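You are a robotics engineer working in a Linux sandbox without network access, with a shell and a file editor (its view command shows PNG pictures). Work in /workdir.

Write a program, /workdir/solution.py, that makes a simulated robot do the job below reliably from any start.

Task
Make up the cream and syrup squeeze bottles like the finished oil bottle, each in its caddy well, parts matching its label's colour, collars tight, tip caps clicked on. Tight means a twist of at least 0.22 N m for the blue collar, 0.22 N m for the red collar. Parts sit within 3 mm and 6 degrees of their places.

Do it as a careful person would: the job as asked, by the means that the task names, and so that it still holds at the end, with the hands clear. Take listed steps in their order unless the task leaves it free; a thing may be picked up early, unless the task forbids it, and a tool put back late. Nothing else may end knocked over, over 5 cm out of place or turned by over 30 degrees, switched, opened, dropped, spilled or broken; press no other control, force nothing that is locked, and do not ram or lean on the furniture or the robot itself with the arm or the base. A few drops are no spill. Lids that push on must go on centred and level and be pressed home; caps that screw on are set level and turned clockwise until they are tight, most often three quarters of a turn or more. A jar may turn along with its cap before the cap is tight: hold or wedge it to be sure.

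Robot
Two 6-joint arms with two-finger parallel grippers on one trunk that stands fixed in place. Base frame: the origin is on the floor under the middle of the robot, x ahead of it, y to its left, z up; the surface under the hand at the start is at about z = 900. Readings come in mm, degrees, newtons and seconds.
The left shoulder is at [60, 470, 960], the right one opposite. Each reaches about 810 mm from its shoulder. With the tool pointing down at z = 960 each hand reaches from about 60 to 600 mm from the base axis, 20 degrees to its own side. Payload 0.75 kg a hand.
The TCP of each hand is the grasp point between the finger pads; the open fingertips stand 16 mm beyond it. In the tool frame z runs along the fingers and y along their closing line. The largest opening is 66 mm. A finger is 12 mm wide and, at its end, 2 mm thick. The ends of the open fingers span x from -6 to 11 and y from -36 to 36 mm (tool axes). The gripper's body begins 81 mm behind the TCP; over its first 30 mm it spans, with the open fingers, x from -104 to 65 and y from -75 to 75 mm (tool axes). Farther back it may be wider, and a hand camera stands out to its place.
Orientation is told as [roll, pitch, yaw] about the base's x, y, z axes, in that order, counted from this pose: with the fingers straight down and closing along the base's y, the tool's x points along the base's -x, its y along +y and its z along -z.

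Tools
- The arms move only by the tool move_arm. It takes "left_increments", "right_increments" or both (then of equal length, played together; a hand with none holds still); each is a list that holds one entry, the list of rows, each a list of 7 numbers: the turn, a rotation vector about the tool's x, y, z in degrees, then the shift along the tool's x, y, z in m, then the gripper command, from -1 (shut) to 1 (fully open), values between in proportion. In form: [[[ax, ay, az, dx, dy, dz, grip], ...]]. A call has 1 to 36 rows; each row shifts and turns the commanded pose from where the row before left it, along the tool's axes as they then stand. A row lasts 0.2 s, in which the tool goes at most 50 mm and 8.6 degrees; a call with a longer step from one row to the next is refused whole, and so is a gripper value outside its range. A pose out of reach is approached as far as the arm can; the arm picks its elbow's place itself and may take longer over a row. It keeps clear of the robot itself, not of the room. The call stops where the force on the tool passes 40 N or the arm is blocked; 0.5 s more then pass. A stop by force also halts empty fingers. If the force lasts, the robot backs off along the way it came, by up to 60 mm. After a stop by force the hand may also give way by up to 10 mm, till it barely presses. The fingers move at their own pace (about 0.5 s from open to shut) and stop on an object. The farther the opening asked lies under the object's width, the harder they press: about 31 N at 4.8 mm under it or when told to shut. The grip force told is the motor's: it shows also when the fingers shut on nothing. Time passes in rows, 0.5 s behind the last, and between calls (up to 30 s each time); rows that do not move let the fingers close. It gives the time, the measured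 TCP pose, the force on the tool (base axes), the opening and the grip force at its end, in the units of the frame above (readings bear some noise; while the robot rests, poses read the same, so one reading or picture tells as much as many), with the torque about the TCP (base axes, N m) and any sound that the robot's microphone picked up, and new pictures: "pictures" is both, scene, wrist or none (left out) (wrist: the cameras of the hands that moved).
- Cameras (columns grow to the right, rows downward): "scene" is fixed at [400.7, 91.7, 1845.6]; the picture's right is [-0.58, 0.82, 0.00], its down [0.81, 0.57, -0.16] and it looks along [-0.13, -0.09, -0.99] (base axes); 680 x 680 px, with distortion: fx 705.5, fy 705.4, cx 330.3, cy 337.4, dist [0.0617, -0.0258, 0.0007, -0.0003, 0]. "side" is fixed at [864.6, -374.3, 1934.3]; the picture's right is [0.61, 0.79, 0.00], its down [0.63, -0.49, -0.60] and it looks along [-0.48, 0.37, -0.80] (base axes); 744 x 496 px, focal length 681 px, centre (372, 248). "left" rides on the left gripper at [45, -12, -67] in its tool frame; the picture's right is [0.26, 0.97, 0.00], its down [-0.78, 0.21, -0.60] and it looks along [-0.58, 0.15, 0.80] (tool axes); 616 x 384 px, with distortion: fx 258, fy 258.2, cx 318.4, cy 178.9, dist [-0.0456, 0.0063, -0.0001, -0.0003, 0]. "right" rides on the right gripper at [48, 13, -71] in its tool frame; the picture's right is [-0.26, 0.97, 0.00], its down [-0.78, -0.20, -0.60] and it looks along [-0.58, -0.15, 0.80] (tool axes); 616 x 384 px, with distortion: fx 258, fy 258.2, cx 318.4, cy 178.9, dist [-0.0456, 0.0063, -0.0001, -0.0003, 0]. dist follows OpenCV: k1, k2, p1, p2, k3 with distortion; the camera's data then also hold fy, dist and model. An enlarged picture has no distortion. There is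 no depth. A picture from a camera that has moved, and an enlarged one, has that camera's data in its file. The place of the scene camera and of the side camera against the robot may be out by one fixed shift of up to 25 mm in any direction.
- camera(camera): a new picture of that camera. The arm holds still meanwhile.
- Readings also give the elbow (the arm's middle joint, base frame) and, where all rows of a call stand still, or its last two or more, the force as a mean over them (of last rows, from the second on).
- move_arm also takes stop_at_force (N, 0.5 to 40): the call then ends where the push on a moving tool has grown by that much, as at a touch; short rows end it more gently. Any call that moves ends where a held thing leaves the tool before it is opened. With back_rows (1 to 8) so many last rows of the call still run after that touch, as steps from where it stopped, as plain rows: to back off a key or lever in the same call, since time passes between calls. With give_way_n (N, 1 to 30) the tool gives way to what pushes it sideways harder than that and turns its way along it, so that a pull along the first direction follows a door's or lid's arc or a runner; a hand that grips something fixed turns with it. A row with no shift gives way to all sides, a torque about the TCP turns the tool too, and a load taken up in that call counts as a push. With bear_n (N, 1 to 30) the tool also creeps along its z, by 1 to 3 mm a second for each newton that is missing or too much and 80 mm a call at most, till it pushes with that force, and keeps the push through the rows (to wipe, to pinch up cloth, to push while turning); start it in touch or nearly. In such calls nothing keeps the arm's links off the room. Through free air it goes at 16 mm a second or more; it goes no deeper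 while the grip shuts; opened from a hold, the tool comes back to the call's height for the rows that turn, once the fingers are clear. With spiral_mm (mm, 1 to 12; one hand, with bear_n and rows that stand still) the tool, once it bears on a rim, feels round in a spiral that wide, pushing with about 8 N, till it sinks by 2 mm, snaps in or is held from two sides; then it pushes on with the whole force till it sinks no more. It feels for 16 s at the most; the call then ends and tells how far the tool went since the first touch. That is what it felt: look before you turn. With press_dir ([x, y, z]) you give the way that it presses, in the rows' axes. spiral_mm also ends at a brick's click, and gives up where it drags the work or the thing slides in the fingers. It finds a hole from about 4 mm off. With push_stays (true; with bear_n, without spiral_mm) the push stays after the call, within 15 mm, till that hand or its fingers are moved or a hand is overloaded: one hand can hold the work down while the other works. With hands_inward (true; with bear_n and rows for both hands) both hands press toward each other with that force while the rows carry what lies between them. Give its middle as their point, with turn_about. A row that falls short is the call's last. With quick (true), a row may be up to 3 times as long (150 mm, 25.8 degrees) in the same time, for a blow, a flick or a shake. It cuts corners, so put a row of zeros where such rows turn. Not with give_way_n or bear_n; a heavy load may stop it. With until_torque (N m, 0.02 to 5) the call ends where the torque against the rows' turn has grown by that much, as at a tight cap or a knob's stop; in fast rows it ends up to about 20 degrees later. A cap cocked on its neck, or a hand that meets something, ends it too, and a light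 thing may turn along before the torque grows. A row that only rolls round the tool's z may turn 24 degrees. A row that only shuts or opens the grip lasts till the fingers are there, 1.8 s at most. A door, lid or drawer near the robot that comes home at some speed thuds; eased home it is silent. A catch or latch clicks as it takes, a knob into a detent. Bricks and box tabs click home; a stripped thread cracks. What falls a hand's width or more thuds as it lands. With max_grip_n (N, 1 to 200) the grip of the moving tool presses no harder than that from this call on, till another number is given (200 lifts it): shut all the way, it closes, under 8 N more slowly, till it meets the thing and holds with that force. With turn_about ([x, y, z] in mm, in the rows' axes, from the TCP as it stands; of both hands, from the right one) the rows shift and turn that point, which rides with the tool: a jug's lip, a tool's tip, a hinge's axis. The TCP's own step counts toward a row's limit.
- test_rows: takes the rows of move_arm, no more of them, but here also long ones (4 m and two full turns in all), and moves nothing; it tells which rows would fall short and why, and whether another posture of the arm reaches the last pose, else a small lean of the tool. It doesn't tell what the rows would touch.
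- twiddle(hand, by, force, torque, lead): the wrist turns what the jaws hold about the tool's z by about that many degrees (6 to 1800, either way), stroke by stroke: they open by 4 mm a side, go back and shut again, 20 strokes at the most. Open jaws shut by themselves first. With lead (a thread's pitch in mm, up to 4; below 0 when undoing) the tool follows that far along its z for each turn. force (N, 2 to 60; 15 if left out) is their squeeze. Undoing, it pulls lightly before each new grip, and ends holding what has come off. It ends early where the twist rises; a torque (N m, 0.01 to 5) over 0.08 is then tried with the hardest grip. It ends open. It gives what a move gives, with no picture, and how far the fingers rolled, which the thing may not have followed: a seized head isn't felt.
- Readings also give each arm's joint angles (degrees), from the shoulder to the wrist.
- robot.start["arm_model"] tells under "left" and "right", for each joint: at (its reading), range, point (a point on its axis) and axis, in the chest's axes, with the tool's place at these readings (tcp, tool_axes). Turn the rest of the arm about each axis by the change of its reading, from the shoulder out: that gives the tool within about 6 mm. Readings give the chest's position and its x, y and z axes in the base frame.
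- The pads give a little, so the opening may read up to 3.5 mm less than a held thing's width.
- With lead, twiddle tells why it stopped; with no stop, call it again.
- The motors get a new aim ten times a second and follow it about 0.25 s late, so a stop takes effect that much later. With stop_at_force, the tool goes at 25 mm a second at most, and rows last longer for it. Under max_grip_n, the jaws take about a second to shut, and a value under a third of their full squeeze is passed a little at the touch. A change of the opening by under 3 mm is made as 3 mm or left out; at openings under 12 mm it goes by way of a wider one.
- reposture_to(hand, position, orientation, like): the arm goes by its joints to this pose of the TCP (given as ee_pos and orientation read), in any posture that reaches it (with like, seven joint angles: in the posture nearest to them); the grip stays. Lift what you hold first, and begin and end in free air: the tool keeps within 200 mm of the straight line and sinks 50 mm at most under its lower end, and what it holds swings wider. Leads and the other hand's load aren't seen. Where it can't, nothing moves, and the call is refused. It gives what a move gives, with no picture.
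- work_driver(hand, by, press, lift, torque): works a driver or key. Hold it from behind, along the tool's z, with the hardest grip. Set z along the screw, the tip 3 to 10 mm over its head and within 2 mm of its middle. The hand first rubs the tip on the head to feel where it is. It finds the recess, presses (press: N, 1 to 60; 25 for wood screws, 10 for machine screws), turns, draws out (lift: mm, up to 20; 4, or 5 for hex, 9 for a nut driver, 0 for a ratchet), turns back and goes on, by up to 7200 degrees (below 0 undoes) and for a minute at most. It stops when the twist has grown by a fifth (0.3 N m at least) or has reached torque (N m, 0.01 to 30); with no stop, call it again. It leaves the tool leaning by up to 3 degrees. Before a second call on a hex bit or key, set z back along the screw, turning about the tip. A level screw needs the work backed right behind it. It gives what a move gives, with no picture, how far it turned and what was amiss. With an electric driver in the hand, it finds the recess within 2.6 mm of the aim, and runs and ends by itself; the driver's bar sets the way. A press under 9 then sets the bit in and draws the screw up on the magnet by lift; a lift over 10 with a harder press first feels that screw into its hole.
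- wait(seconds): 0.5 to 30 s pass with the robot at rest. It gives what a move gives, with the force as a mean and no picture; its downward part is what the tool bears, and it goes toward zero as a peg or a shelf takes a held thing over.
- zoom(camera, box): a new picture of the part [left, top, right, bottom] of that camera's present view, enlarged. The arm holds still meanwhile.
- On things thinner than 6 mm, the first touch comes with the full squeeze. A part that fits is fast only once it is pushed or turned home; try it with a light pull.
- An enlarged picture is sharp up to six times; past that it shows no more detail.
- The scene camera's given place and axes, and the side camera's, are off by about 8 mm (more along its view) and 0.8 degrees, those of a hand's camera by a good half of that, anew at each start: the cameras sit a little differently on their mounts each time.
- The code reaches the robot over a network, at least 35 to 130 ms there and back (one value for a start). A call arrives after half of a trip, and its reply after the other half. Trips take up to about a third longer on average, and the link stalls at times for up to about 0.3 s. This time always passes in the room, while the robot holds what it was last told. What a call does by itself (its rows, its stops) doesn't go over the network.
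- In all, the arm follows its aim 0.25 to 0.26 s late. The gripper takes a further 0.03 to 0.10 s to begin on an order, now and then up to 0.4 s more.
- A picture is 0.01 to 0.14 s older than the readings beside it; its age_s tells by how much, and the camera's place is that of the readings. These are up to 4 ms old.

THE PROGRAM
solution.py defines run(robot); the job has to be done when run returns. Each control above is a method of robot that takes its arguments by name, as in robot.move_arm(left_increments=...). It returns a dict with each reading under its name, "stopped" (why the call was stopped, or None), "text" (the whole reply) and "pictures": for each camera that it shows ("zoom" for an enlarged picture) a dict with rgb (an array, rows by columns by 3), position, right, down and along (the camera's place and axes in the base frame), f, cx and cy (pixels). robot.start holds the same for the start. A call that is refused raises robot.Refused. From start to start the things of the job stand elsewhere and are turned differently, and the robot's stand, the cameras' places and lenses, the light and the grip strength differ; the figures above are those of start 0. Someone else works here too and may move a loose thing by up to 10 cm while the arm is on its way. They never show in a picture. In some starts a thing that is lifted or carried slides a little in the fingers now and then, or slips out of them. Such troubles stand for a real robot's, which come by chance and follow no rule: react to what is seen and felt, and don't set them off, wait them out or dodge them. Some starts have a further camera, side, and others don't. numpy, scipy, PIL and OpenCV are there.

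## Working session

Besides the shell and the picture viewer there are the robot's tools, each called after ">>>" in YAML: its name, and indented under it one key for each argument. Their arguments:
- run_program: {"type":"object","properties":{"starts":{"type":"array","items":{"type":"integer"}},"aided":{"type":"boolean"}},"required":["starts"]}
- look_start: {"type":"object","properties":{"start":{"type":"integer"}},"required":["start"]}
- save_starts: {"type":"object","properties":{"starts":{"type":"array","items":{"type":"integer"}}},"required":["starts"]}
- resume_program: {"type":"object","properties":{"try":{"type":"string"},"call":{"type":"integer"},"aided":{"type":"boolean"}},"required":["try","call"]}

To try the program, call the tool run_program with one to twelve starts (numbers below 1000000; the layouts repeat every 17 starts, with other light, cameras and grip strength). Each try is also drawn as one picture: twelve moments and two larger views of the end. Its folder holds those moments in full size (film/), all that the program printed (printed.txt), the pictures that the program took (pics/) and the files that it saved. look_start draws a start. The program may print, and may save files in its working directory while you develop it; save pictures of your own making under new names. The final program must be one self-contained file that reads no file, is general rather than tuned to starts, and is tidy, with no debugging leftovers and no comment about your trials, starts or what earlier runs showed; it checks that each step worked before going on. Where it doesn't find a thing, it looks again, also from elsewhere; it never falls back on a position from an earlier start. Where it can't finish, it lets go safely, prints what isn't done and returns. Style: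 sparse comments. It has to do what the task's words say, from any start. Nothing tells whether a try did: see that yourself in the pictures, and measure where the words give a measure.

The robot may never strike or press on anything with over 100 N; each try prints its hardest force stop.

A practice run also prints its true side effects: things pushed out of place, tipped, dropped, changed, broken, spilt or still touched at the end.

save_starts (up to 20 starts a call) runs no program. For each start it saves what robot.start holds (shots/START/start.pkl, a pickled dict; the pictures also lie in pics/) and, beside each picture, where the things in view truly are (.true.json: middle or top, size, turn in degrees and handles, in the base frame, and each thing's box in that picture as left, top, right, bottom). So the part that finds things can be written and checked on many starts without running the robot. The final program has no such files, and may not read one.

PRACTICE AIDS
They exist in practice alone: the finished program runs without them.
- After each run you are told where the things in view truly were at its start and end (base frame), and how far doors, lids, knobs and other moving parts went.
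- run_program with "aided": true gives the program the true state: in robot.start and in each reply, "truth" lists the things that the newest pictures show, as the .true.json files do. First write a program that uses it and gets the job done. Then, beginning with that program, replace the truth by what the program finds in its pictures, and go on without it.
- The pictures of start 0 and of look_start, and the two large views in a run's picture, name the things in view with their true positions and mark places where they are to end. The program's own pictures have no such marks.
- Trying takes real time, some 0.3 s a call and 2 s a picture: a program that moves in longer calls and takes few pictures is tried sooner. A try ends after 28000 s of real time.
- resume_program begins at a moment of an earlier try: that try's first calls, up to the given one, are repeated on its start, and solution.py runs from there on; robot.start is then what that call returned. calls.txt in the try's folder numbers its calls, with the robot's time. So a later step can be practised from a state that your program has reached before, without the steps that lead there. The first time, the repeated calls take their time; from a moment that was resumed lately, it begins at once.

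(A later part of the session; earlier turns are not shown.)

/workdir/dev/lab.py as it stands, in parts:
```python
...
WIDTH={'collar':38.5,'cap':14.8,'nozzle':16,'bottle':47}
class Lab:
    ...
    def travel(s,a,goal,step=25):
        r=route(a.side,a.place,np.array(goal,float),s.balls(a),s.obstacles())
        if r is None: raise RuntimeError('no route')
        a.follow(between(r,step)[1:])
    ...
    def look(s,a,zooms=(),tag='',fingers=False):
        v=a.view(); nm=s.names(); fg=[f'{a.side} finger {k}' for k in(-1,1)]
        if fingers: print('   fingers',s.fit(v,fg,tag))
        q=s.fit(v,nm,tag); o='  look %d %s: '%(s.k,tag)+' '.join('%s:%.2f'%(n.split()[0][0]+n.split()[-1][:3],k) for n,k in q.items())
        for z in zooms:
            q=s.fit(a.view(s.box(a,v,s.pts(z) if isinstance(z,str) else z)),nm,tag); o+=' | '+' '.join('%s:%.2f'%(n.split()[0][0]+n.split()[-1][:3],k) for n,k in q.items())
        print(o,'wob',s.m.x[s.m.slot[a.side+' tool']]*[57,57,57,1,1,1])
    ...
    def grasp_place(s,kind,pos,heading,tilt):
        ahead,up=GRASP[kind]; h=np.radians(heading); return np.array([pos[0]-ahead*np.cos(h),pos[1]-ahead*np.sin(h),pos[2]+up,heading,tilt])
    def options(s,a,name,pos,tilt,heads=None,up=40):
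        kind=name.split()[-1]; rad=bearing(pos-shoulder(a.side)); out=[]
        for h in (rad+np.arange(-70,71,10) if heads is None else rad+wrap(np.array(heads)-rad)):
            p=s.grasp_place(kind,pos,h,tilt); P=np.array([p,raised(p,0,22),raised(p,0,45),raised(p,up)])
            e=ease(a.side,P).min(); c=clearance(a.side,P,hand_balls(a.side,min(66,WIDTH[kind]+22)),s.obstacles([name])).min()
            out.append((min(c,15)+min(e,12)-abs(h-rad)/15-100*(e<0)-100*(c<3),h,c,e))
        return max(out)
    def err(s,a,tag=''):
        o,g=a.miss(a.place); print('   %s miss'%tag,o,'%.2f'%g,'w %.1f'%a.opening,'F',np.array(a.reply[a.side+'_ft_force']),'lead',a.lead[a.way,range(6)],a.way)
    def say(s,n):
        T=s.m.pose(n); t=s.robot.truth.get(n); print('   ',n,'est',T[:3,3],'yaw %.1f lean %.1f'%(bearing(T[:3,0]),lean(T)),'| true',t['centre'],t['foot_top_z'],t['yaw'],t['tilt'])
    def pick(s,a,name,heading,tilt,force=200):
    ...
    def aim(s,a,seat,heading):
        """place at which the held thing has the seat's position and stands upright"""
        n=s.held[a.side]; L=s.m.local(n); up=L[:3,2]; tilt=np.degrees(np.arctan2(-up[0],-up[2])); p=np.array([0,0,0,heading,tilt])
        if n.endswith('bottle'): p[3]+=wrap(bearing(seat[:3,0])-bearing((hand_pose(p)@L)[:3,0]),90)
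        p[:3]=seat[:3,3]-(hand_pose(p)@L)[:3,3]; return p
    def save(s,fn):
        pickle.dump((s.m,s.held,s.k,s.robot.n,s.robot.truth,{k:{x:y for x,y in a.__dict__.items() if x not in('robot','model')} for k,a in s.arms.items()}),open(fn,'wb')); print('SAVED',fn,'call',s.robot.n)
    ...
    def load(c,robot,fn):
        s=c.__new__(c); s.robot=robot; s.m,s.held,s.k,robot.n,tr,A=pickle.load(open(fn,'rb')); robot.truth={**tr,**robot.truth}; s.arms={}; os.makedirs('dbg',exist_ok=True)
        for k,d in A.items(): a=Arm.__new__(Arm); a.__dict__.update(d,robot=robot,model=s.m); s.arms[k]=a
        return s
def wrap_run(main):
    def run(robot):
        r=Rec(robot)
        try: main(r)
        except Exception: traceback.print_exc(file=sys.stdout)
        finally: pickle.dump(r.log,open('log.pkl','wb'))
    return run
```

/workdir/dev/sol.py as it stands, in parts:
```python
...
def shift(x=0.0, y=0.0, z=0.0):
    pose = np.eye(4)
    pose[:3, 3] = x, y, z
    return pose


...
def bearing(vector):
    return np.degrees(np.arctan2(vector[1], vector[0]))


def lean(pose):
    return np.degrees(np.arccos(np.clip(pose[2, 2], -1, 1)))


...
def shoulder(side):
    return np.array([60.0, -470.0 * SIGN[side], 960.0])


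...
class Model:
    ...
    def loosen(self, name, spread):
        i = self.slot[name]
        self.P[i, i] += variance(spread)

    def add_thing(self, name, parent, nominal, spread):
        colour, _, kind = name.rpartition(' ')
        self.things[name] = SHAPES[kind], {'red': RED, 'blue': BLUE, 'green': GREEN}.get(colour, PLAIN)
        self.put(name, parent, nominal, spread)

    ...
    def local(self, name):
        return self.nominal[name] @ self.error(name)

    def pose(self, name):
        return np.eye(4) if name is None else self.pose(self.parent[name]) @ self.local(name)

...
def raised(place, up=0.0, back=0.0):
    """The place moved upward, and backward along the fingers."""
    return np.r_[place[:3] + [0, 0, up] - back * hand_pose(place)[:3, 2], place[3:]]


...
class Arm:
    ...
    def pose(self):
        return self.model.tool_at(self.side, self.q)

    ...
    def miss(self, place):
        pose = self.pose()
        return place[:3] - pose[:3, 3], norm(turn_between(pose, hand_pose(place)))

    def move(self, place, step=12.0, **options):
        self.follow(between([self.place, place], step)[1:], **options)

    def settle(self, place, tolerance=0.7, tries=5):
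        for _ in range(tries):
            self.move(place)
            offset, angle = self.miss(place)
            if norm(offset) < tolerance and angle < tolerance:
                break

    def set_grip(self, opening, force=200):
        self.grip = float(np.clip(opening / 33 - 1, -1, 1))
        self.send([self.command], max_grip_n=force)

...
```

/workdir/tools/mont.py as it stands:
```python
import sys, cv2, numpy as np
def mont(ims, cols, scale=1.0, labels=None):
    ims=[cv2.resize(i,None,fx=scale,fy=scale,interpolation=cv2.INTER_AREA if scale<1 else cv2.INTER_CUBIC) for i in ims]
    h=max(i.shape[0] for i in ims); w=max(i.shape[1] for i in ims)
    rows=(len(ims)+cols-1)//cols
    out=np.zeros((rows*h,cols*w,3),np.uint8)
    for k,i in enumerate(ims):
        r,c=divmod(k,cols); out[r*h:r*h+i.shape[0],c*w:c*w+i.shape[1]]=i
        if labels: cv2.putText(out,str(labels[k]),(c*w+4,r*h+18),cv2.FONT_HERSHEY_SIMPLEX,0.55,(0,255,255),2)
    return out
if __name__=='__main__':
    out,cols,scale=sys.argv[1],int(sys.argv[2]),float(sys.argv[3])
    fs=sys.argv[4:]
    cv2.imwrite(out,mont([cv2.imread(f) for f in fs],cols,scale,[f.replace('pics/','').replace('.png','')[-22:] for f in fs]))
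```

>>> run_program:
  starts: [0]
  aided: true

```text
start 0: the program ran to its end; ended at 72 s after 54 calls; force stops 0; side effects: none; picture: runs/007_start0/film.png
truly, at the start (base frame, mm): stone caddy middle [427.0, 89.0, 918.0], turned -88.0 degrees; cream squeeze bottle middle [511.0, 235.0, 962.0], turned -95.0 degrees; blue nozzle middle [326.0, 41.0, 925.0], turned -17.0 degrees; syrup squeeze bottle middle [525.0, 105.0, 962.0], turned 109.0 degrees; red nozzle middle [312.0, -114.0, 925.0], turned 118.0 degrees; blue collar middle [383.0, 305.0, 908.0], turned -10.0 degrees; blue tip cap middle [427.0, -110.0, 909.0], turned 159.0 degrees; red collar middle [330.0, -53.0, 908.0], turned -76.0 degrees; red tip cap middle [319.0, 187.0, 909.0], turned -82.0 degrees; finished oil bottle middle [465.0, 342.0, 985.0], turned -96.0 degrees; top baking cabinet drawer middle [477.0, -170.0, 779.0], slid to 0.0 (shut 0.0, open 475.0); mug middle [660.0, 140.0, 947.0], turned 110.0 degrees
truly, at the end (base frame, mm): stone caddy middle [427.0, 89.0, 918.0], turned -88.0 degrees; cream squeeze bottle middle [426.0, 137.0, 970.0], turned -88.0 degrees; blue nozzle middle [326.0, 41.0, 925.0], turned -17.0 degrees; syrup squeeze bottle middle [525.0, 105.0, 962.0], turned 109.0 degrees; red nozzle middle [312.0, -114.0, 925.0], turned 118.0 degrees; blue collar middle [383.0, 305.0, 908.0], turned -10.0 degrees; blue tip cap middle [427.0, -110.0, 909.0], turned 159.0 degrees; red collar middle [330.0, -53.0, 908.0], turned -76.0 degrees; red tip cap middle [319.0, 187.0, 909.0], turned -82.0 degrees; finished oil bottle middle [465.0, 342.0, 985.0], turned -96.0 degrees; mug middle [660.0, 140.0, 947.0], turned 110.0 degrees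; tongs middle [686.0, 30.0, 915.0], turned 0.0 degrees; top baking cabinet drawer middle [477.0, -170.0, 779.0], slid to 0.0 (shut 0.0, open 475.0); steel vanilla cup middle [615.0, 482.0, 953.0], turned -90.0 degrees
truly, parts that move: top baking cabinet drawer slides from 0 (shut) to 475 (open) mm: 0 at the start, 0 to 0 on the way, 0 at the end; dial turns from 0 (shut) to 355 (open) degrees: 0 at the start, 0 to 0 on the way, 0 at the end
.  ] yaw -87.9 lean 0.0 | true [427.0, 89.0, 918.0] [900.0, 936.0] -88.0 0
   z50 miss [ 0.09 -0.43 -1.53] 0.49 w 46.8 F [-0.2 -0.3  1.4] lead [ 0.11  0.19  0.81 -1.08 -0.81  0.17] [1 1 1 0 0 1]
   z44 miss [ 0.73 -0.34  0.91] 0.19 w 46.8 F [ 0.7 -1.   1.4] lead [ 0.01  0.33  0.4  -0.83 -0.58 -0.02] [1 1 1 0 0 1]
   z40 miss [ 1.86  1.05 -0.3 ] 0.32 w 46.8 F [ 0.6 -0.4  2.3] lead [-0.11  0.51  0.11 -0.45 -0.46 -0.32] [0 1 1 1 0 1]
  look 14 near: ccad:0.97 bbot:0.92 rbot:0.81 goil:0.94 wob [ 0.07 -0.03 -0.02 -0.09  0.09 -0.07]
    blue bottle est [424.06 135.84 940.21] yaw -88.2 lean 0.5 | true [424.0, 136.0, 1002.0] [940.0, 1065.0] -88.0 1
    miss [ 0.83  1.14 -0.38] 0.26 w 46.8 F [-6.2  9.3 -5.8] lead [-0.11  0.48 -0.63 -0.45  0.24 -0.04] [0 1 0 1 1 0]
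SAVED s3.pkl call 40
   z33 miss [0.03 0.6  0.23] 0.32 w 46.8 F [ 0.2 -0.8  2.1] lead [-0.11  0.48 -0.03 -0.57 -0.03 -0.29] [0 1 1 0 0 1]
   z27 miss [-0.15 -0.15 -0.9 ] 0.21 w 46.8 F [-0.8  0.3 -0.3] lead [-0.11  0.48 -0.03 -0.57 -0.03 -0.29] [0 1 1 0 0 1]
   z20 miss [-0.04 -0.23 -1.28] 0.34 w 46.8 F [ 0.4 -0.8  2.2] lead [-0.11  0.48 -0.03 -0.57 -0.03 -0.29] [0 1 1 0 0 1]
   z14 miss [-0.19  0.51 -0.94] 0.44 w 46.8 F [-0.4 -0.3  1.5] lead [-0.11  0.48 -0.03 -0.57 -0.03 -0.29] [0 1 1 0 0 1]
   z9 miss [-0.04 -0.02 -0.43] 0.23 w 46.8 F [ 0.7 -0.5  2. ] lead [-0.11  0.48 -0.03 -0.57 -0.03 -0.29] [0 1 1 0 0 1]
   z6 miss [-0.4  -0.13 -1.92] 0.39 w 46.8 F [-1.  -0.8  4.4] lead [-0.11  0.48 -0.03 -0.57 -0.03 -0.29] [0 1 1 0 0 1]
   z3 miss [-0.69  0.03 -4.77] 0.45 w 46.8 F [-0.8 -1.   7. ] lead [-0.03  0.48 -0.03 -0.57 -0.03 -0.29] [1 1 1 0 0 1]
   z0 miss [-0.87  0.38 -7.71] 0.62 w 46.8 F [-3.4 -0.8 10.5] lead [-0.03  0.48 -0.03 -0.57 -0.03 -0.29] [1 1 1 0 0 1]
   z-3 miss [ -1.24   0.55 -10.43] 0.80 w 46.8 F [-5.9  0.  15.8] lead [-0.11  0.48 -0.03 -0.57 -0.03 -0.29] [0 1 1 0 0 1]
  look 15 in: ccad:0.99 bbot:0.60 rbot:1.00 goil:0.94 wob [ 0.04 -0.04 -0.03  0.06  0.1  -0.23]
    blue bottle est [427.78 136.88 907.7 ] yaw -88.3 lean 1.0 | true [426.0, 137.0, 970.0] [908.0, 1032.0] -88.0 0
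    caddy est [426.92  89.06 900.  ] yaw -87.9 lean 0.0 | true [427.0, 89.0, 918.0] [900.0, 936.0] -88.0 0
  look 16 done: ccad:0.91 bbot:0.93 rbot:0.73 bcol:0.83 goil:0.94 | ccad:1.00 bbot:0.95 rbot:0.82 bcol:0.45 goil:0.94 wob [ 0.06 -0.04  0.02  0.16 -0.09 -0.15]
    blue bottle est [426.04 137.35 907.95] yaw -87.9 lean 0.0 | true [426.0, 137.0, 970.0] [908.0, 1032.0] -88.0 0
[-48.29   0.84   7.95]
SAVED s4.pkl call 54
```

```bash
cd /workdir/runs/007_start0; head -42 printed.txt | cut -c1-230; python3 /workdir/tools/mont.py /workdir/view/a.png 2 1 dbg/009.png dbg/011.png dbg/013.png dbg/014.png dbg/015.png dbg/016.png; python3 - <<'E'
import pickle
L=pickle.load(open('log.pkl','rb'))
print(L[45][2]['text'])
E
```

```text
{'caddy': np.float64(0.9454545454545454), 'blue bottle': np.float64(0.6023391812865497), 'blue nozzle': np.float64(0.9747899159663865), 'red bottle': np.float64(0.8513513513513513), 'red nozzle': np.float64(0.9658119658119658), 'b
{'caddy': np.float64(0.9906542056074766), 'blue bottle': np.float64(0.9341317365269461), 'blue nozzle': np.float64(0.9818181818181818), 'red bottle': np.float64(0.8690476190476191), 'red nozzle': np.float64(0.9487179487179487), 'b
   fingers {'left finger -1': np.float64(0.8677248677248677), 'left finger 1': np.float64(0.9595959595959596)}
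  look 4 survey: ccad:0.98 bbot:0.91 bnoz:0.98 rbot:0.77 rnoz:0.92 bcol:0.89 bcap:0.97 rcol:1.00 goil:0.82 wob [-0.01  0.    0.   -0.01 -0.03 -0.01]
   fingers {'left finger -1': np.float64(0.9777777777777777), 'left finger 1': np.float64(0.8489583333333334)}
  look 6 survey: ccad:0.97 bbot:0.90 rbot:0.76 bcol:0.78 goil:0.84 wob [-0.01  0.01 -0.03  0.05 -0.03 -0.07]
   fingers {'left finger -1': np.float64(0.9583333333333334), 'left finger 1': np.float64(0.8383838383838383)}
  look 8 survey: ccad:0.91 bbot:0.95 bnoz:0.93 rbot:0.72 bcap:1.00 rcap:1.00 goil:0.90 wob [ 0.01  0.03 -0.   -0.03 -0.   -0.07]
SAVED s1.pkl call 15
20 (np.float64(24.02159406983819), np.float64(-5.321409132489997), np.float64(13.498410261860908), np.float64(46.60839554013353)) (np.float64(24.035646236559298), np.float64(2.1036150051256968), np.float64(39.88673677753616), np.f
30 (np.float64(22.765215487383934), np.float64(-5.321409132489997), np.float64(12.242031679406649), np.float64(35.11444336014596)) (np.float64(24.035646236559298), np.float64(2.1036150051256968), np.float64(39.643593539490666), np
40 (np.float64(19.328912950929833), np.float64(-5.321409132489997), np.float64(8.805729142952552), np.float64(23.599786350384477)) (np.float64(24.035646236559298), np.float64(2.1036150051256968), np.float64(39.95820042295918), np.
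  look 9 pre blue bottle: bbot:0.93 rbot:0.60 goil:0.67 | bbot:0.96 rbot:0.73 goil:0.69 wob [ 0.04 -0.09 -0.02  0.12 -0.01  0.06]
    blue bottle est [510.86 235.72 900.  ] yaw -95.5 lean 0.0 | true [511.0, 235.0, 962.0] [900.0, 1024.0] -95.0 0
   b22 miss [ 1.64  5.59 -1.6 ] 0.34 w 66.0 F [-7.1  5.4 -1.5] lead [ 0.17  0.43 -0.45 -0.58 -0.44 -0.07] [0 1 0 0 0 0]
   b8 miss [1.65 1.92 0.01] 0.43 w 66.0 F [-8.7  4.4 -1. ] lead [-0.09  0.56 -0.63 -0.68 -0.32  0.52] [0 1 0 0 0 1]
   b3 miss [-0.67  1.2  -0.58] 0.44 w 66.0 F [-8.1  4.6 -0.8] lead [-0.03  0.53 -0.51 -1.07 -0.04  0.68] [0 1 0 0 0 1]
   at miss [ 0.37 -1.34  2.72] 0.56 w 66.0 F [ 4.2 -2.6  2.1] lead [ 0.06 -0.47  0.41 -0.32 -0.17 -0.06] [0 0 1 1 0 0]
   shut miss [ 1.6  -0.84  5.1 ] 0.75 w 46.8 F [1.1 0.1 0. ] lead [ 0.06 -0.47  0.41 -0.32 -0.17 -0.06] [0 0 1 1 0 0]
  look 11 held blue bottle: bbot:0.91 rbot:0.87 goil:0.69 | bbot:0.91 rbot:0.88 goil:0.66 wob [-0.03 -0.17  0.05  0.13 -0.33 -0.04]
    in hand [-0.27 -0.05 -0.31 -0.15 -0.4  -0.24]
    blue bottle est [509.76 236.52 927.88] yaw -95.3 lean 1.8 | true [511.0, 236.0, 990.0] [927.0, 1053.0] -95.0 1
SAVED s2.pkl call 29
  look 13 hover: ccad:1.00 bbot:0.91 rbot:0.59 goil:0.75 wob [ 0.03 -0.04 -0.   -0.04  0.03 -0.08]
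    blue bottle est [427.12 137.33 959.58] yaw -87.6 lean 0.6 | true [427.0, 138.0, 1022.0] [959.0, 1084.0] -87.0 1
    caddy est [426.89  89.09 900.  ] yaw -87.9 lean 0.0 | true [427.0, 89.0, 918.0] [900.0, 936.0] -88.0 0
   z50 miss [ 0.09 -0.43 -1.53] 0.49 w 46.8 F [-0.2 -0.3  1.4] lead [ 0.11  0.19  0.81 -1.08 -0.81  0.17] [1 1 1 0 0 1]
   z44 miss [ 0.73 -0.34  0.91] 0.19 w 46.8 F [ 0.7 -1.   1.4] lead [ 0.01  0.33  0.4  -0.83 -0.58 -0.02] [1 1 1 0 0 1]
   z40 miss [ 1.86  1.05 -0.3 ] 0.32 w 46.8 F [ 0.6 -0.4  2.3] lead [-0.11  0.51  0.11 -0.45 -0.46 -0.32] [0 1 1 1 0 1]
  look 14 near: ccad:0.97 bbot:0.92 rbot:0.81 goil:0.94 wob [ 0.07 -0.03 -0.02 -0.09  0.09 -0.07]
    blue bottle est [424.06 135.84 940.21] yaw -88.2 lean 0.5 | true [424.0, 136.0, 1002.0] [940.0, 1065.0] -88.0 1
    miss [ 0.83  1.14 -0.38] 0.26 w 46.8 F [-6.2  9.3 -5.8] lead [-0.11  0.48 -0.63 -0.45  0.24 -0.04] [0 1 0 1 1 0]
SAVED s3.pkl call 40
   z33 miss [0.03 0.6  0.23] 0.32 w 46.8 F [ 0.2 -0.8  2.1] lead [-0.11  0.48 -0.03 -0.57 -0.03 -0.29] [0 1 1 0 0 1]
   z27 miss [-0.15 -0.15 -0.9 ] 0.21 w 46.8 F [-0.8  0.3 -0.3] lead [-0.11  0.48 -0.03 -0.57 -0.03 -0.29] [0 1 1 0 0 1]
   z20 miss [-0.04 -0.23 -1.28] 0.34 w 46.8 F [ 0.4 -0.8  2.2] lead [-0.11  0.48 -0.03 -0.57 -0.03 -0.29] [0 1 1 0 0 1]
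   z14 miss [-0.19  0.51 -0.94] 0.44 w 46.8 F [-0.4 -0.3  1.5] lead [-0.11  0.48 -0.03 -0.57 -0.03 -0.29] [0 1 1 0 0 1]
   z9 miss [-0.04 -0.02 -0.43] 0.23 w 46.8 F [ 0.7 -0.5  2. ] lead [-0.11  0.48 -0.03 -0.57 -0.03 -0.29] [0 1 1 0 0 1]
   z6 miss [-0.4  -0.13 -1.92] 0.39 w 46.8 F [-1.  -0.8  4.4] lead [-0.11  0.48 -0.03 -0.57 -0.03 -0.29] [0 1 1 0 0 1]
   z3 miss [-0.69  0.03 -4.77] 0.45 w 46.8 F [-0.8 -1.   7. ] lead [-0.03  0.48 -0.03 -0.57 -0.03 -0.29] [1 1 1 0 0 1]
   z0 miss [-0.87  0.38 -7.71] 0.62 w 46.8 F [-3.4 -0.8 10.5] lead [-0.03  0.48 -0.03 -0.57 -0.03 -0.29] [1 1 1 0 0 1]
   z-3 miss [ -1.24   0.55 -10.43] 0.80 w 46.8 F [-5.9  0.  15.8] lead [-0.11  0.48 -0.03 -0.57 -0.03 -0.29] [0 1 1 0 0 1]
time_s: 64.9
left_ee_pos: [416.5, 142.7, 987.3]
left_orientation: [-3.4, -31.7, 5.5]
left_ft_force: [-1.0, -0.8, 4.4]
left_wrist_torque: [0.04, 0.27, 0.08]
left_grip_width: 46.8
left_gripper_force: 15.7
left_joint angles: [52.4, 12.5, 0.0, 93.6, -29.6, 56.6, 69.6]
left_elbow: [135.0, 373.0, 1239.9]
right_ee_pos: [227.4, -454.0, 1160.5]
right_orientation: [0.9, -10.9, 0.0]
right_ft_force: [1.2, 0.3, 1.1]
right_wrist_torque: [0.01, 0.04, 0.02]
right_grip_width: 66.0
right_gripper_force: 0.1
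right_joint angles: [5.6, -38.9, 0.0, 104.1, -0.2, 103.9, 5.4]
right_elbow: [-81.0, -484.2, 1231.0]
left joints allow a turn about the tool's z of: [240.0, -100.0]
chest position: [0.1, -0.0, 960.0]
chest axes: [[1.0, 0.0, 0.0], [0.0, 1.0, 0.0], [0.0, 0.0, 1.0]]
```

View /workdir/view/a.png

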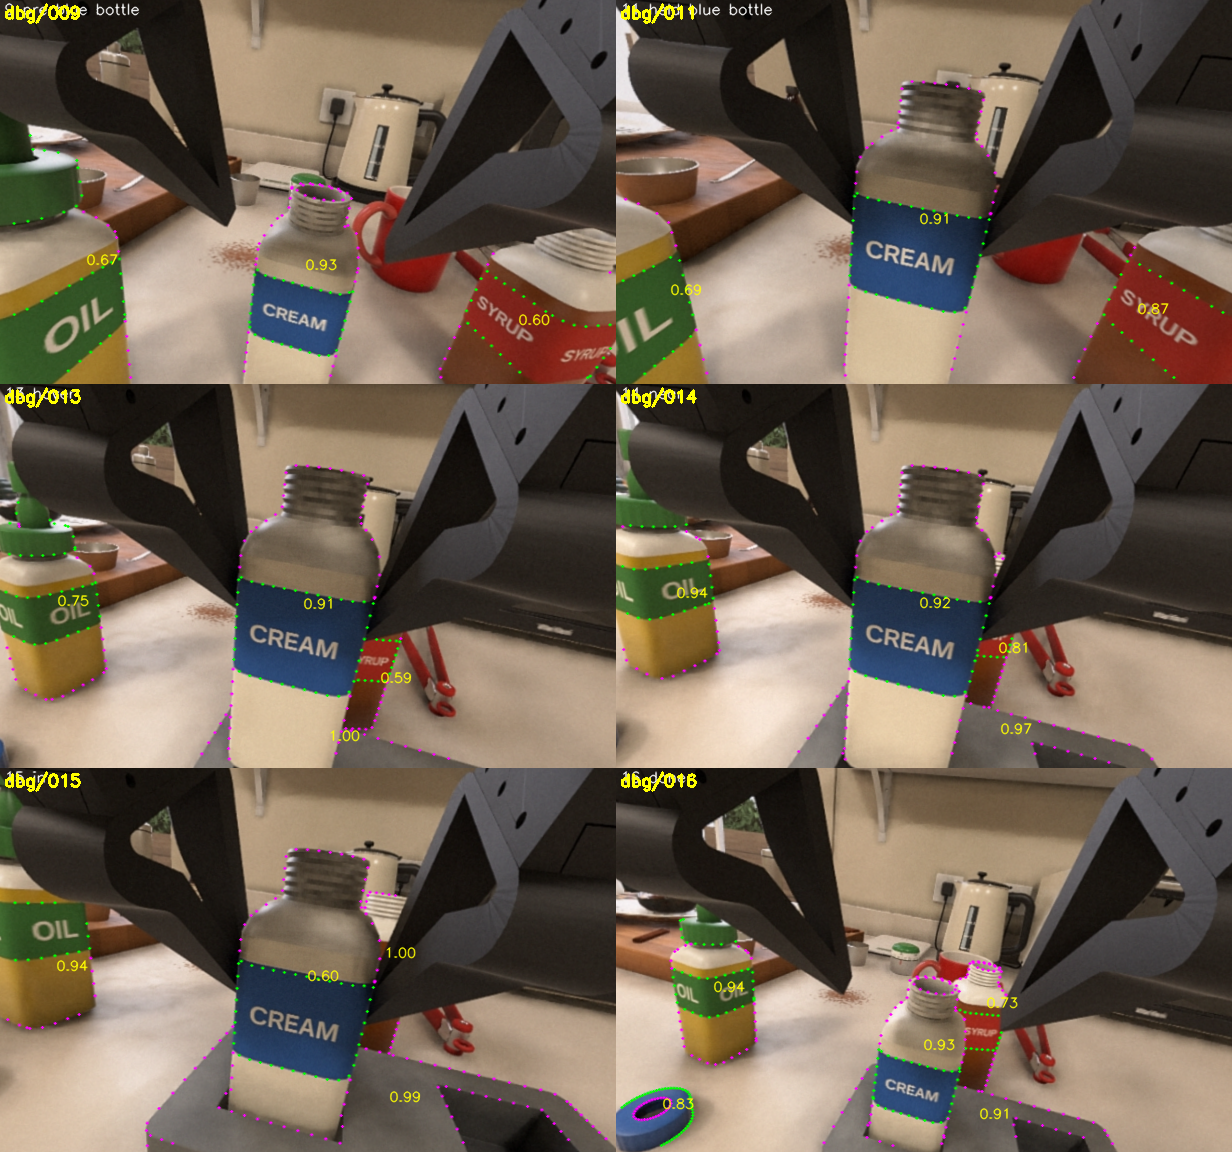

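```bash
cd /workdir; tail -3 runs/007_start0/calls.txt | cut -c1-150; cat >> dev/lab.py <<'E'
def lab_place(s,a,parent,local,heading,hover,zs,deep,tag=''):
    m=s.m; n=s.held[a.side]; tgt=lambda z: s.aim(a,m.pose(parent)@shift(0,0,local+z),heading)
    s.travel(a,tgt(hover+12),20); m.loosen(n,(1,1,0,.5,.3,.5)); a.move(tgt(hover+6)); s.look(a,[n],'hover '+n); s.say(n); s.say(parent)
    for z in zs: a.move(tgt(z),6); s.err(a,'z%g'%z)
    s.look(a,[n],'near '+n); s.say(n)
    for z in deep: a.move(tgt(z),4,learn=False); s.err(a,'z%g'%z)
    m.loosen(n,(2,2,0,1,.5,1)); s.look(a,[n],'on '+n); s.say(n); R=inv(m.pose(parent))@m.pose(n); print('   rel',R[:3,3],'lean %.1f'%lean(R))
def lab_release(s,a,parent,local):
    m=s.m; n=s.held.pop(a.side); a.set_grip(min(66,WIDTH[n.split()[-1]]+22)); m.add_thing(n,parent,shift(0,0,local),(2,2,0,1,1,2.5)); a.move(raised(a.place,5,40)); s.look(a,[n],'let go '+n); s.say(n); print('   rel',m.local(n)[:3,3],'lean %.1f'%lean(m.local(n)))
Lab.place=lab_place; Lab.release=lab_release
E
cat > solution.py <<'E'
import sys; sys.path.insert(0,'/workdir/dev')
from lab import *
def main(robot):
    L=Lab.load(robot,'/workdir/runs/007_start0/s4.pkl'); m=L.m; a=L.arms['left']; B='blue bottle'
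    t=30
    n='blue nozzle'; o1=L.options(a,n,m.pose(n)[:3,3],t); o2=L.options(a,n,(m.pose(B)@shift(z=115.3))[:3,3],t); print(o1,o2)
    L.pick(a,n,o1[1],t,15); L.place(a,B,115.3,o2[1],16,(17,14,12),(8,4,1,-1,-3)); L.release(a,B,115.3); L.save('s5.pkl')
    n='blue collar'; o1=L.options(a,n,m.pose(n)[:3,3],t); print(o1)
    L.pick(a,n,o1[1],t); L.save('s6.pkl'); rad=bearing(m.pose(B)[:3,3]-shoulder('left'))
    L.place(a,B,113.2,rad+45,58,(55,45,36,30),(24,18,14,11,8,5,2,0)); L.save('s7.pkl')
run=wrap_run(main)
E
```

```text
52 70.7 s move_arm
53 70.8 s camera
54 71.6 s zoom
```

>>> resume_program:
  try: "007_start0"
  call: 54
  aided: true

```text
start 0: the program ran to its end; ended at 141 s after 68 calls; force stops 0; side effects: cream collar is still touched; picture: runs/008_start0/film.png
truly, at the start (base frame, mm): stone caddy middle [427.0, 89.0, 918.0], turned -88.0 degrees; cream squeeze bottle middle [511.0, 235.0, 962.0], turned -95.0 degrees; blue nozzle middle [326.0, 41.0, 925.0], turned -17.0 degrees; syrup squeeze bottle middle [525.0, 105.0, 962.0], turned 109.0 degrees; red nozzle middle [312.0, -114.0, 925.0], turned 118.0 degrees; blue collar middle [383.0, 305.0, 908.0], turned -10.0 degrees; blue tip cap middle [427.0, -110.0, 909.0], turned 159.0 degrees; red collar middle [330.0, -53.0, 908.0], turned -76.0 degrees; red tip cap middle [319.0, 187.0, 909.0], turned -82.0 degrees; finished oil bottle middle [465.0, 342.0, 985.0], turned -96.0 degrees; top baking cabinet drawer middle [477.0, -170.0, 779.0], slid to 0.0 (shut 0.0, open 475.0); mug middle [660.0, 140.0, 947.0], turned 110.0 degrees
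truly, at the end (base frame, mm): stone caddy middle [427.0, 89.0, 918.0], turned -88.0 degrees; cream squeeze bottle middle [426.0, 138.0, 970.0], turned -88.0 degrees; blue nozzle middle [426.0, 138.0, 1048.0], turned -2.0 degrees; syrup squeeze bottle middle [525.0, 105.0, 962.0], turned 109.0 degrees; red nozzle middle [312.0, -114.0, 925.0], turned 118.0 degrees; blue collar middle [426.0, 137.0, 1035.0], turned 19.0 degrees; blue tip cap middle [427.0, -110.0, 909.0], turned 159.0 degrees; red collar middle [330.0, -53.0, 908.0], turned -76.0 degrees; red tip cap middle [319.0, 187.0, 909.0], turned -82.0 degrees; finished oil bottle middle [465.0, 342.0, 985.0], turned -96.0 degrees; mug middle [660.0, 140.0, 947.0], turned 110.0 degrees; tongs middle [686.0, 30.0, 915.0], turned 0.0 degrees; steel vanilla cup middle [615.0, 482.0, 953.0], turned -90.0 degrees; top baking cabinet drawer middle [477.0, -170.0, 779.0], slid to 0.0 (shut 0.0, open 475.0); dial middle [825.0, 255.0, 948.0], turned to 0.0 degrees (shut 0.0, open 355.0); kitchen timer middle [825.0, 255.0, 917.0], turned -90.0 degrees
truly, parts that move: top baking cabinet drawer slides from 0 (shut) to 475 (open) mm: 0 at the start, 0 to 0 on the way, 0 at the end; dial turns from 0 (shut) to 355 (open) degrees: 0 at the start, 0 to 0 on the way, 0 at the end; second baking cabinet drawer slides from 0 (shut) to 475 (open) mm: 0 at the start, 0 to 0 on the way, 0 at the end; right crockery cupboard door turns from 0 (shut) to 108 (open) degrees: 0 at the start, 0 to 0 on the way, 0 at the end
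[940.0, 957.0] -1.0 0
SAVED s6.pkl call 102
  look 34 hover blue collar: bbot:0.71 bnoz:0.99 rbot:0.82 bcol:0.69 goil:0.77 | bnoz:0.91 rbot:0.88 bcol:0.60 wob [ 0.01 -0.05  0.03  0.04  0.28 -0.24]
    blue collar est [ 425.94  136.71 1084.31] yaw 10.1 lean 4.3 | true [426.0, 136.0, 1092.0] [1082.0, 1102.0] 19.0 5
    blue bottle est [425.76 137.22 908.18] yaw -88.0 lean 0.1 | true [426.0, 137.0, 970.0] [908.0, 1032.0] -88.0 0
   z55 miss [-1.9   3.14 14.81] 1.83 w 36.8 F [  8.1 -10.3   4.3] lead [ 0.15 -1.66  0.4  -0.73 -0.29  0.17] [1 0 1 0 0 1]
   z45 miss [-0.4  -0.5   0.19] 0.34 w 36.8 F [  7.6 -10.1   5. ] lead [ 0.11 -1.72  0.4  -0.42 -0.4   0.15] [1 0 1 0 0 1]
   z36 miss [ 0.08  0.53 -1.59] 0.37 w 36.8 F [ 7.2 -9.6  4.5] lead [ 0.09 -1.55  0.4  -0.45 -0.19  0.2 ] [1 0 1 0 0 1]
   z30 miss [1.3  0.33 0.82] 0.38 w 36.8 F [ 0.7 -2.5  4.6] lead [ 0.01  0.68 -0.11 -0.57  0.22  0.29] [1 1 1 0 0 1]
  look 36 near blue collar: bbot:0.84 bnoz:0.92 rbot:0.72 bcol:0.64 goil:0.74 | bbot:1.00 bnoz:0.97 rbot:0.83 bcol:0.58 wob [ 0.04  0.01 -0.02  0.19  0.06 -0.02]
    blue collar est [ 424.52  136.85 1050.27] yaw 9.4 lean 0.3 | true [425.0, 137.0, 1058.0] [1050.0, 1067.0] 18.0 1
   z24 miss [-0.72 -1.09 -0.57] 0.67 w 36.8 F [-0.7  0.1  3.2] lead [-0.26  0.68 -0.11 -0.57  0.22  0.29] [0 1 1 0 0 1]
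   z18 miss [-0.34 -1.01 -2.5 ] 0.40 w 36.8 F [  6.8 -10.4   2.5] lead [ 0.01 -1.55 -0.11 -0.57  0.22  0.29] [1 0 1 0 0 1]
   z14 miss [-0.83 -0.35 -1.48] 0.59 w 36.8 F [ 0.8 -0.1  3.5] lead [ 0.01  0.68 -0.11 -0.57  0.22  0.29] [1 1 1 0 0 1]
   z11 miss [-1.03 -0.07 -2.59] 0.14 w 36.8 F [ 7.1 -8.7  2.9] lead [-0.26 -1.55 -0.11 -0.04  0.22 -0.37] [0 0 1 1 0 0]
   z8 miss [-0.74 -0.25 -3.14] 0.27 w 36.8 F [ 7.8 -9.5  2. ] lead [ 0.01 -1.55 -0.11 -0.57  0.22  0.29] [1 0 1 0 0 1]
   z5 miss [ 0.42 -0.27 -0.36] 0.42 w 36.8 F [ 0.2 -2.2  7.3] lead [ 0.01  0.68 -0.11 -0.57  0.22  0.29] [1 1 1 0 0 1]
   z2 miss [ 0.42 -0.17 -3.28] 0.47 w 36.8 F [-0.5 -0.7  8. ] lead [-0.26  0.68 -0.11 -0.04  0.22 -0.37] [0 1 1 1 0 0]
   z0 miss [ 0.42 -0.18 -5.27] 0.39 w 36.8 F [-3.   1.1  8. ] lead [-0.26  0.68 -0.11 -0.04  0.22 -0.37] [0 1 1 1 0 0]
  look 38 on blue collar: ccad:1.00 bbot:0.81 bnoz:0.81 rbot:0.73 bcol:0.68 goil:0.83 | bbot:0.94 bnoz:0.79 rbot:0.65 bcol:0.68 wob [-0.01  0.04 -0.04  0.06 -0.2  -0.12]
    blue collar est [ 425.73  137.27 1027.08] yaw 10.0 lean 0.3 | true [426.0, 137.0, 1035.0] [1027.0, 1043.0] 19.0 0
   rel [  0.1    0.03 118.93] lean 0.3
SAVED s7.pkl call 122
```

```bash
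cd /workdir/runs/008_start0; head -52 printed.txt | cut -c1-200; python3 /workdir/tools/mont.py /workdir/view/a.png 2 1 dbg/020.png dbg/024.png dbg/028.png dbg/032.png dbg/034.png dbg/036.png dbg/037.png dbg/038.png
```

```text
(np.float64(27.0), np.float64(-58.21887446955846), np.float64(32.732730734732314), np.float64(19.870852084510055)) (np.float64(18.350472941045993), np.float64(-42.25837958406147), np.float64(6.3504729
  look 18 pre blue nozzle: ccad:0.88 bbot:1.00 bnoz:0.95 bcap:0.95 rcol:0.91 | ccad:0.86 bnoz:0.95 rcol:0.84 wob [ 0.01 -0.01  0.14  0.14  0.27  0.21]
    blue nozzle est [325.75  41.47 900.  ] yaw -17.0 lean 0.0 | true [326.0, 41.0, 925.0] [900.0, 950.0] -17.0 0
   b22 miss [ 0.31 -0.57  1.56] 0.49 w 37.8 F [-4.5  7.7 -0.1] lead [-0.    0.74 -0.42 -0.15 -0.62 -0.18] [1 1 0 1 0 1]
   b8 miss [-0.69  0.4   0.38] 0.42 w 37.8 F [-3.7  7.3  1. ] lead [-0.06  0.59 -0.3   0.02 -0.57 -0.22] [1 1 0 0 0 1]
   b3 miss [-0.25  0.16 -0.2 ] 0.45 w 37.8 F [-3.5  5.6  1.1] lead [-0.16  0.64 -0.41  0.22 -0.3  -0.01] [0 1 0 1 0 0]
   at miss [-0.25 -0.44 -1.01] 0.10 w 37.8 F [-4.5  6.8 -1.2] lead [-0.02  0.69 -0.53 -0.17  0.07  0.05] [1 1 0 0 1 1]
   shut miss [-0.07 -0.02 -1.15] 0.24 w 14.8 F [-1.5  2.6  1.8] lead [-0.02  0.69 -0.53 -0.17  0.07  0.05] [1 1 0 0 1 1]
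  look 20 held blue nozzle: ccad:0.91 bbot:1.00 bnoz:0.96 rbot:0.85 rnoz:0.94 bcap:1.00 rcol:0.92 | ccad:0.90 bnoz:0.89 rnoz:0.89 bcap:1.00 rcol:1.00 wob [0.06 0.03 0.12 0.15 0.19 0.42]
    in hand [ 0.09 -0.08  0.   -0.02  0.18  0.4 ]
    blue nozzle est [326.    41.09 938.42] yaw -17.2 lean 0.1 | true [326.0, 41.0, 963.0] [938.0, 988.0] -18.0 0
  look 22 hover blue nozzle: ccad:0.96 bbot:0.88 bnoz:0.80 rbot:0.65 bcap:0.98 | ccad:1.00 bbot:0.88 bnoz:0.76 rbot:0.84 wob [ 0.09  0.08 -0.03 -0.17 -0.18  0.07]
    blue nozzle est [ 426.82  137.5  1046.19] yaw -0.9 lean 0.4 | true [427.0, 138.0, 1071.0] [1046.0, 1096.0] -2.0 0
    blue bottle est [425.78 137.3  908.12] yaw -87.9 lean 0.1 | true [426.0, 137.0, 970.0] [908.0, 1032.0] -88.0 0
   z17 miss [-0.4   0.11 -0.05] 0.23 w 15.0 F [ 0.6 -0.7  4. ] lead [ 0.38  0.77  0.16 -0.63 -0.41  0.2 ] [1 1 1 0 0 0]
   z14 miss [-0.33  0.14  1.34] 0.44 w 15.0 F [10.2 -7.2  2.9] lead [ 0.44 -1.45  0.24 -0.78 -0.5   0.39] [1 0 1 0 0 1]
   z12 miss [ 0.35  0.65 -0.32] 0.18 w 15.0 F [ 9.4 -6.9  3.6] lead [ 0.3  -1.58  0.51 -0.61 -0.81  0.14] [1 0 1 0 0 1]
  look 24 near blue nozzle: ccad:0.97 bbot:0.94 bnoz:0.76 rbot:0.68 bcap:1.00 | ccad:1.00 bbot:0.91 bnoz:0.80 rbot:0.76 wob [ 0.05  0.09 -0.01 -0.05 -0.15  0.01]
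    blue nozzle est [ 425.2   137.   1035.37] yaw -1.2 lean 0.5 | true [425.0, 137.0, 1060.0] [1035.0, 1085.0] -2.0 0
   z8 miss [ 0.34  0.17 -0.38] 0.21 w 15.0 F [ 8.5 -8.2  3.4] lead [ 0.27 -1.58  0.51 -0.82 -0.81  0.33] [0 0 1 1 0 0]
   z4 miss [-0.44  0.75  1.99] 0.37 w 15.0 F [-0.2  0.7  4.6] lead [ 0.27  0.77  0.51 -0.82 -0.81  0.33] [0 1 1 1 0 0]
   z1 miss [-0.12  0.35  0.01] 0.29 w 15.0 F [ 7.7 -6.1  0.5] lead [ 0.27 -1.58  0.51 -0.82 -0.81  0.33] [0 0 1 1 0 0]
   z-1 miss [-0.11  0.47 -2.19] 0.34 w 14.8 F [ 8.1 -7.1  2.6] lead [ 0.27 -1.58  0.51 -0.82 -0.81  0.33] [0 0 1 1 0 0]
   z-3 miss [-0.98  1.79 -2.52] 0.74 w 15.0 F [ 0.8 -1.9 12.1] lead [ 0.27  0.77  0.51 -0.82 -0.81  0.33] [0 1 1 1 0 0]
  look 26 on blue nozzle: ccad:0.95 bbot:0.61 bnoz:0.90 rbot:0.56 bcap:0.98 | ccad:1.00 bbot:0.55 bnoz:0.74 rbot:0.65 wob [ 0.08  0.    0.02  0.27  0.12 -0.37]
    blue nozzle est [ 426.73  136.01 1023.38] yaw -1.4 lean 0.6 | true [427.0, 135.0, 1048.0] [1023.0, 1073.0] -2.0 1
   rel [  1.37   1.   115.17] lean 0.6
  look 28 let go blue nozzle: ccad:0.97 bbot:0.89 bnoz:0.95 rbot:0.74 bcap:1.00 | ccad:1.00 bbot:0.92 bnoz:0.99 rbot:0.76 wob [-0.01  0.05  0.03  0.04 -0.26 -0.04]
    blue nozzle est [ 425.85  137.49 1023.41] yaw -88.0 lean 0.1 | true [426.0, 137.0, 1048.0] [1023.0, 1073.0] -2.0 0
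   rel [ -0.11   0.17 115.21] lean 0.1
SAVED s5.pkl call 88
(np.float64(26.333333333333332), np.float64(-17.00728100722597), np.float64(41.77671663708503), np.float64(12.769580957492408))
  look 30 pre blue collar: ccad:0.72 bcol:0.93 rcap:1.00 goil:0.71 | bcol:0.89 goil:1.00 wob [ 0.12  0.01  0.02 -0.03 -0.02  0.09]
    blue collar est [383.23 305.28 900.  ] yaw -10.0 lean 0.0 | true [383.0, 305.0, 908.0] [900.0, 916.0] -10.0 0
   b22 miss [ 1.07 -0.08 -0.07] 0.16 w 61.0 F [-1.3 -0.7  5.1] lead [-0.27  0.93  0.17 -0.6  -0.34  0.18] [0 1 1 0 0 1]
   b8 miss [-0.95  0.78  0.33] 0.39 w 61.0 F [-3.6  2.   2. ] lead [-0.09  0.77 -0.52 -1.23  0.14  0.97] [0 1 0 0 0 1]
   b3 miss [-0.38  1.25 -1.41] 0.50 w 61.0 F [-2.6  0.4  2.9] lead [ 0.11  0.94 -0.53 -1.58  0.47  1.32] [1 1 0 0 0 1]
   at miss [0.1  0.16 0.28] 0.16 w 61.0 F [ 1.2  0.4 -5.8] lead [ 0.19 -1.1  -0.52 -1.2  -0.03  0.84] [1 0 0 1 0 0]
   shut miss [-0.19  0.99 -0.91] 0.34 w 37.8 F [ 1.9  0.2 -0.6] lead [ 0.19 -1.1  -0.52 -1.2  -0.03  0.84] [1 0 0 1 0 0]
  look 32 held blue collar: ccad:0.79 bcol:0.67 goil:0.67 | bcol:0.62 goil:1.00 wob [ 0.08  0.06  0.03 -0.41 -0.09  0.22]
    in hand [-0.25 -0.29  0.    0.06  0.06  1.19]
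    blue collar est [382.9  306.67 940.29] yaw -9.6 lean 0.3 | true [383.0, 307.0, 948.0] [940.0, 957.0] -1.0 0
SAVED s6.pkl call 102
  look 34 hover blue collar: bbot:0.71 bnoz:0.99 rbot:0.82 bcol:0.69 goil:0.77 | bnoz:0.91 rbot:0.88 bcol:0.60 wob [ 0.01 -0.05  0.03  0.04  0.28 -0.24]
    blue collar est [ 425.94  136.71 1084.31] yaw 10.1 lean 4.3 | true [426.0, 136.0, 1092.0] [1082.0, 1102.0] 19.0 5
    blue bottle est [425.76 137.22 908.18] yaw -88.0 lean 0.1 | true [426.0, 137.0, 970.0] [908.0, 1032.0] -88.0 0
   z55 miss [-1.9   3.14 14.81] 1.83 w 36.8 F [  8.1 -10.3   4.3] lead [ 0.15 -1.66  0.4  -0.73 -0.29  0.17] [1 0 1 0 0 1]
   z45 miss [-0.4  -0.5   0.19] 0.34 w 36.8 F [  7.6 -10.1   5. ] lead [ 0.11 -1.72  0.4  -0.42 -0.4   0.15] [1 0 1 0 0 1]
   z36 miss [ 0.08  0.53 -1.59] 0.37 w 36.8 F [ 7.2 -9.6  4.5] lead [ 0.09 -1.55  0.4  -0.45 -0.19  0.2 ] [1 0 1 0 0 1]
   z30 miss [1.3  0.33 0.82] 0.38 w 36.8 F [ 0.7 -2.5  4.6] lead [ 0.01  0.68 -0.11 -0.57  0.22  0.29] [1 1 1 0 0 1]
  look 36 near blue collar: bbot:0.84 bnoz:0.92 rbot:0.72 bcol:0.64 goil:0.74 | bbot:1.00 bnoz:0.97 rbot:0.83 bcol:0.58 wob [ 0.04  0.01 -0.02  0.19  0.06 -0.02]
    blue collar est [ 424.52  136.85 1050.27] yaw 9.4 lean 0.3 | true [425.0, 137.0, 1058.0] [1050.0, 1067.0] 18.0 1
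```

View /workdir/view/a.png

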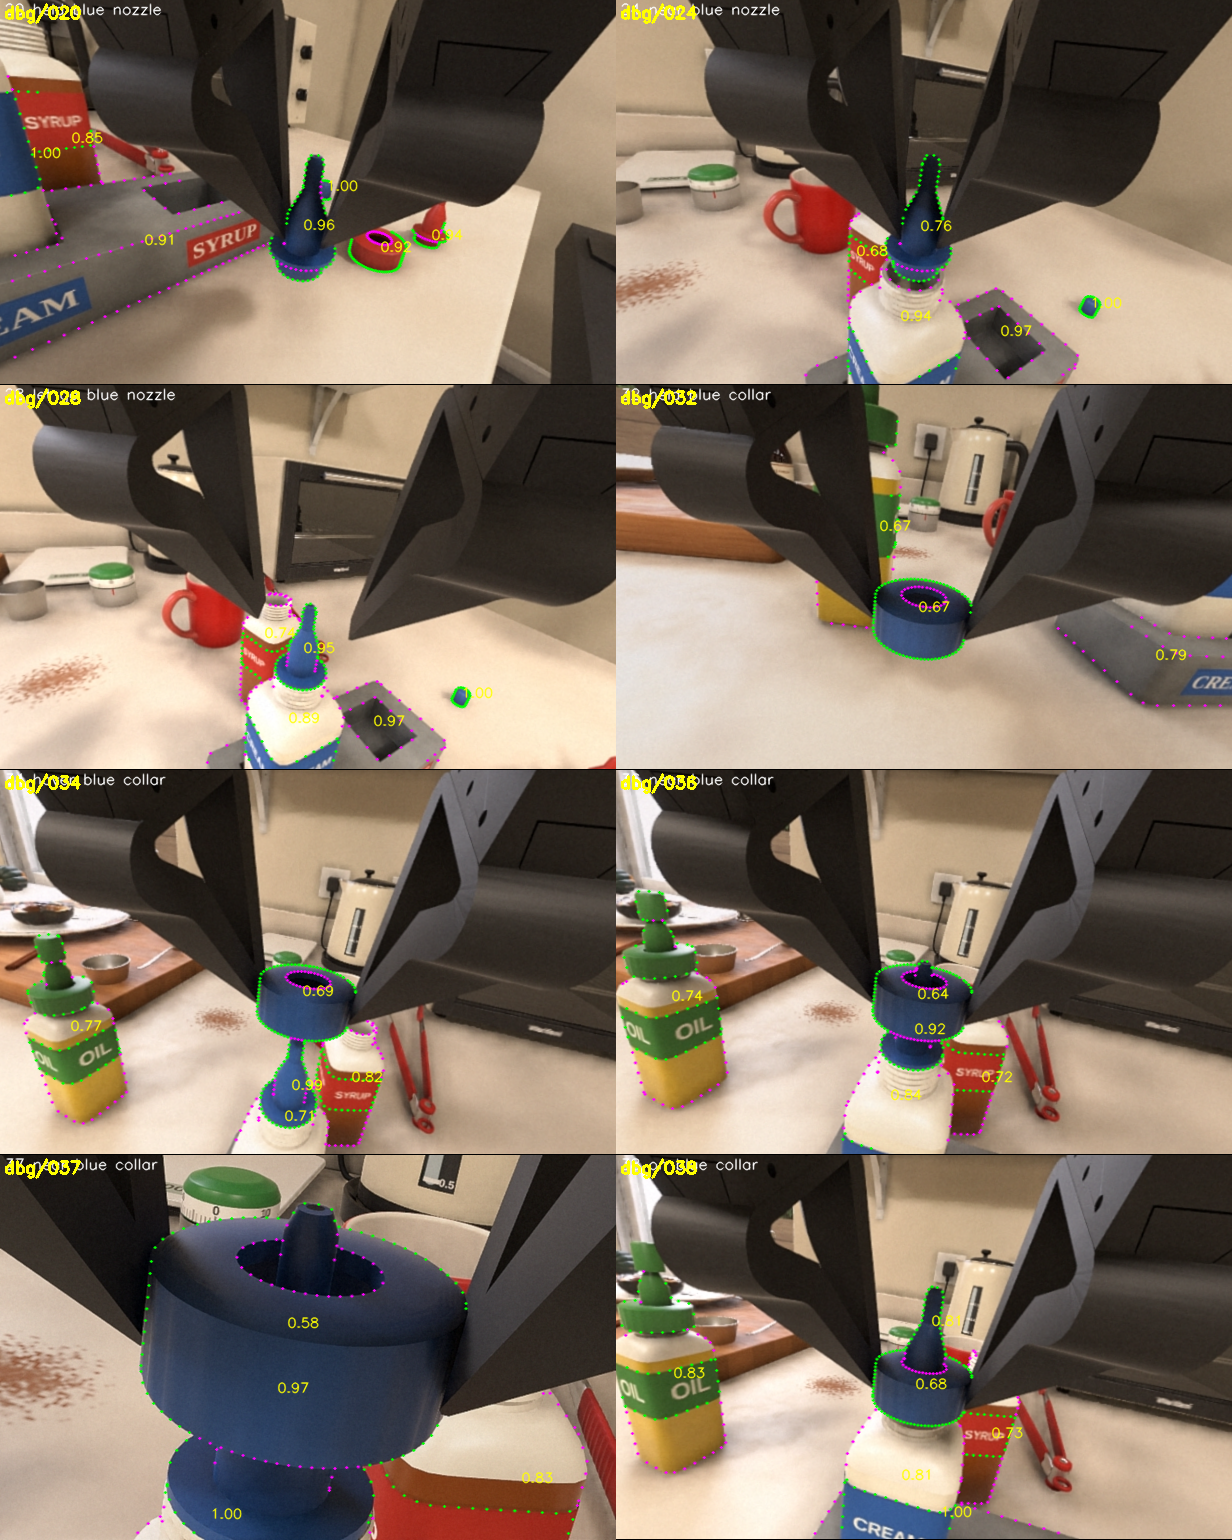

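```bash
cd /workdir; cat >> dev/lab.py <<'E'
def tr(s,n):
    t=s.robot.truth[n]; return '%s %s z%s yaw %d t%d'%(n.split()[-1],t['centre'][:2],t['foot_top_z'][0],t['yaw'],t['tilt'])
Lab.tr=tr
E
cat > solution.py <<'E'
import sys; sys.path.insert(0,'/workdir/dev')
from lab import *
def main(robot):
    L=Lab.load(robot,'/workdir/runs/008_start0/s7.pkl'); m=L.m; a=L.arms['left']; B='blue bottle'; n='blue collar'
    rad=bearing(m.pose(B)[:3,3]-shoulder('left')); t=30
    for k in range(10):
        C=m.pose(n)[:3,3].copy(); ax=m.pose(B)[:3,3]; C[:2]=ax[:2]
        for h in (30,15,0,-15,-30,-45):
            C[2]-=0.11
            a.move(L.grasp_place('collar',C-[0,0,1.0],rad+h,t),learn=False,pictures='wrist'); o,g=a.miss(a.place); r=a.reply
            if k in(0,1) or k>3 or h==-45: print(k,h,'miss',o,'%.1f'%g,'F',np.array(r['left_ft_force']),'T',np.array(r['left_wrist_torque']),L.tr(n),'|',L.tr('caddy'))
        if n in L.held.values(): L.held.clear()
        a.set_grip(50); m.add_thing(n,B,inv(m.pose(B))@shift(*C),(1,1,0,.5,.5,1.5)); m.loosen('caddy',(0,0,.5,.5,.5,0))
        a.move(L.grasp_place('collar',C,rad+45,t)); L.look(a,[n]); print('   rel',m.local(n)[:3,3],'lean %.1f'%lean(m.local(n)),L.tr(n),L.tr(B)); L.save('k%d.pkl'%k)
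        C=m.pose(n)[:3,3].copy(); a.settle(L.grasp_place('collar',C,rad+45,t),1,2); a.set_grip(0)
run=wrap_run(main)
E
```

```text
(no output)
```

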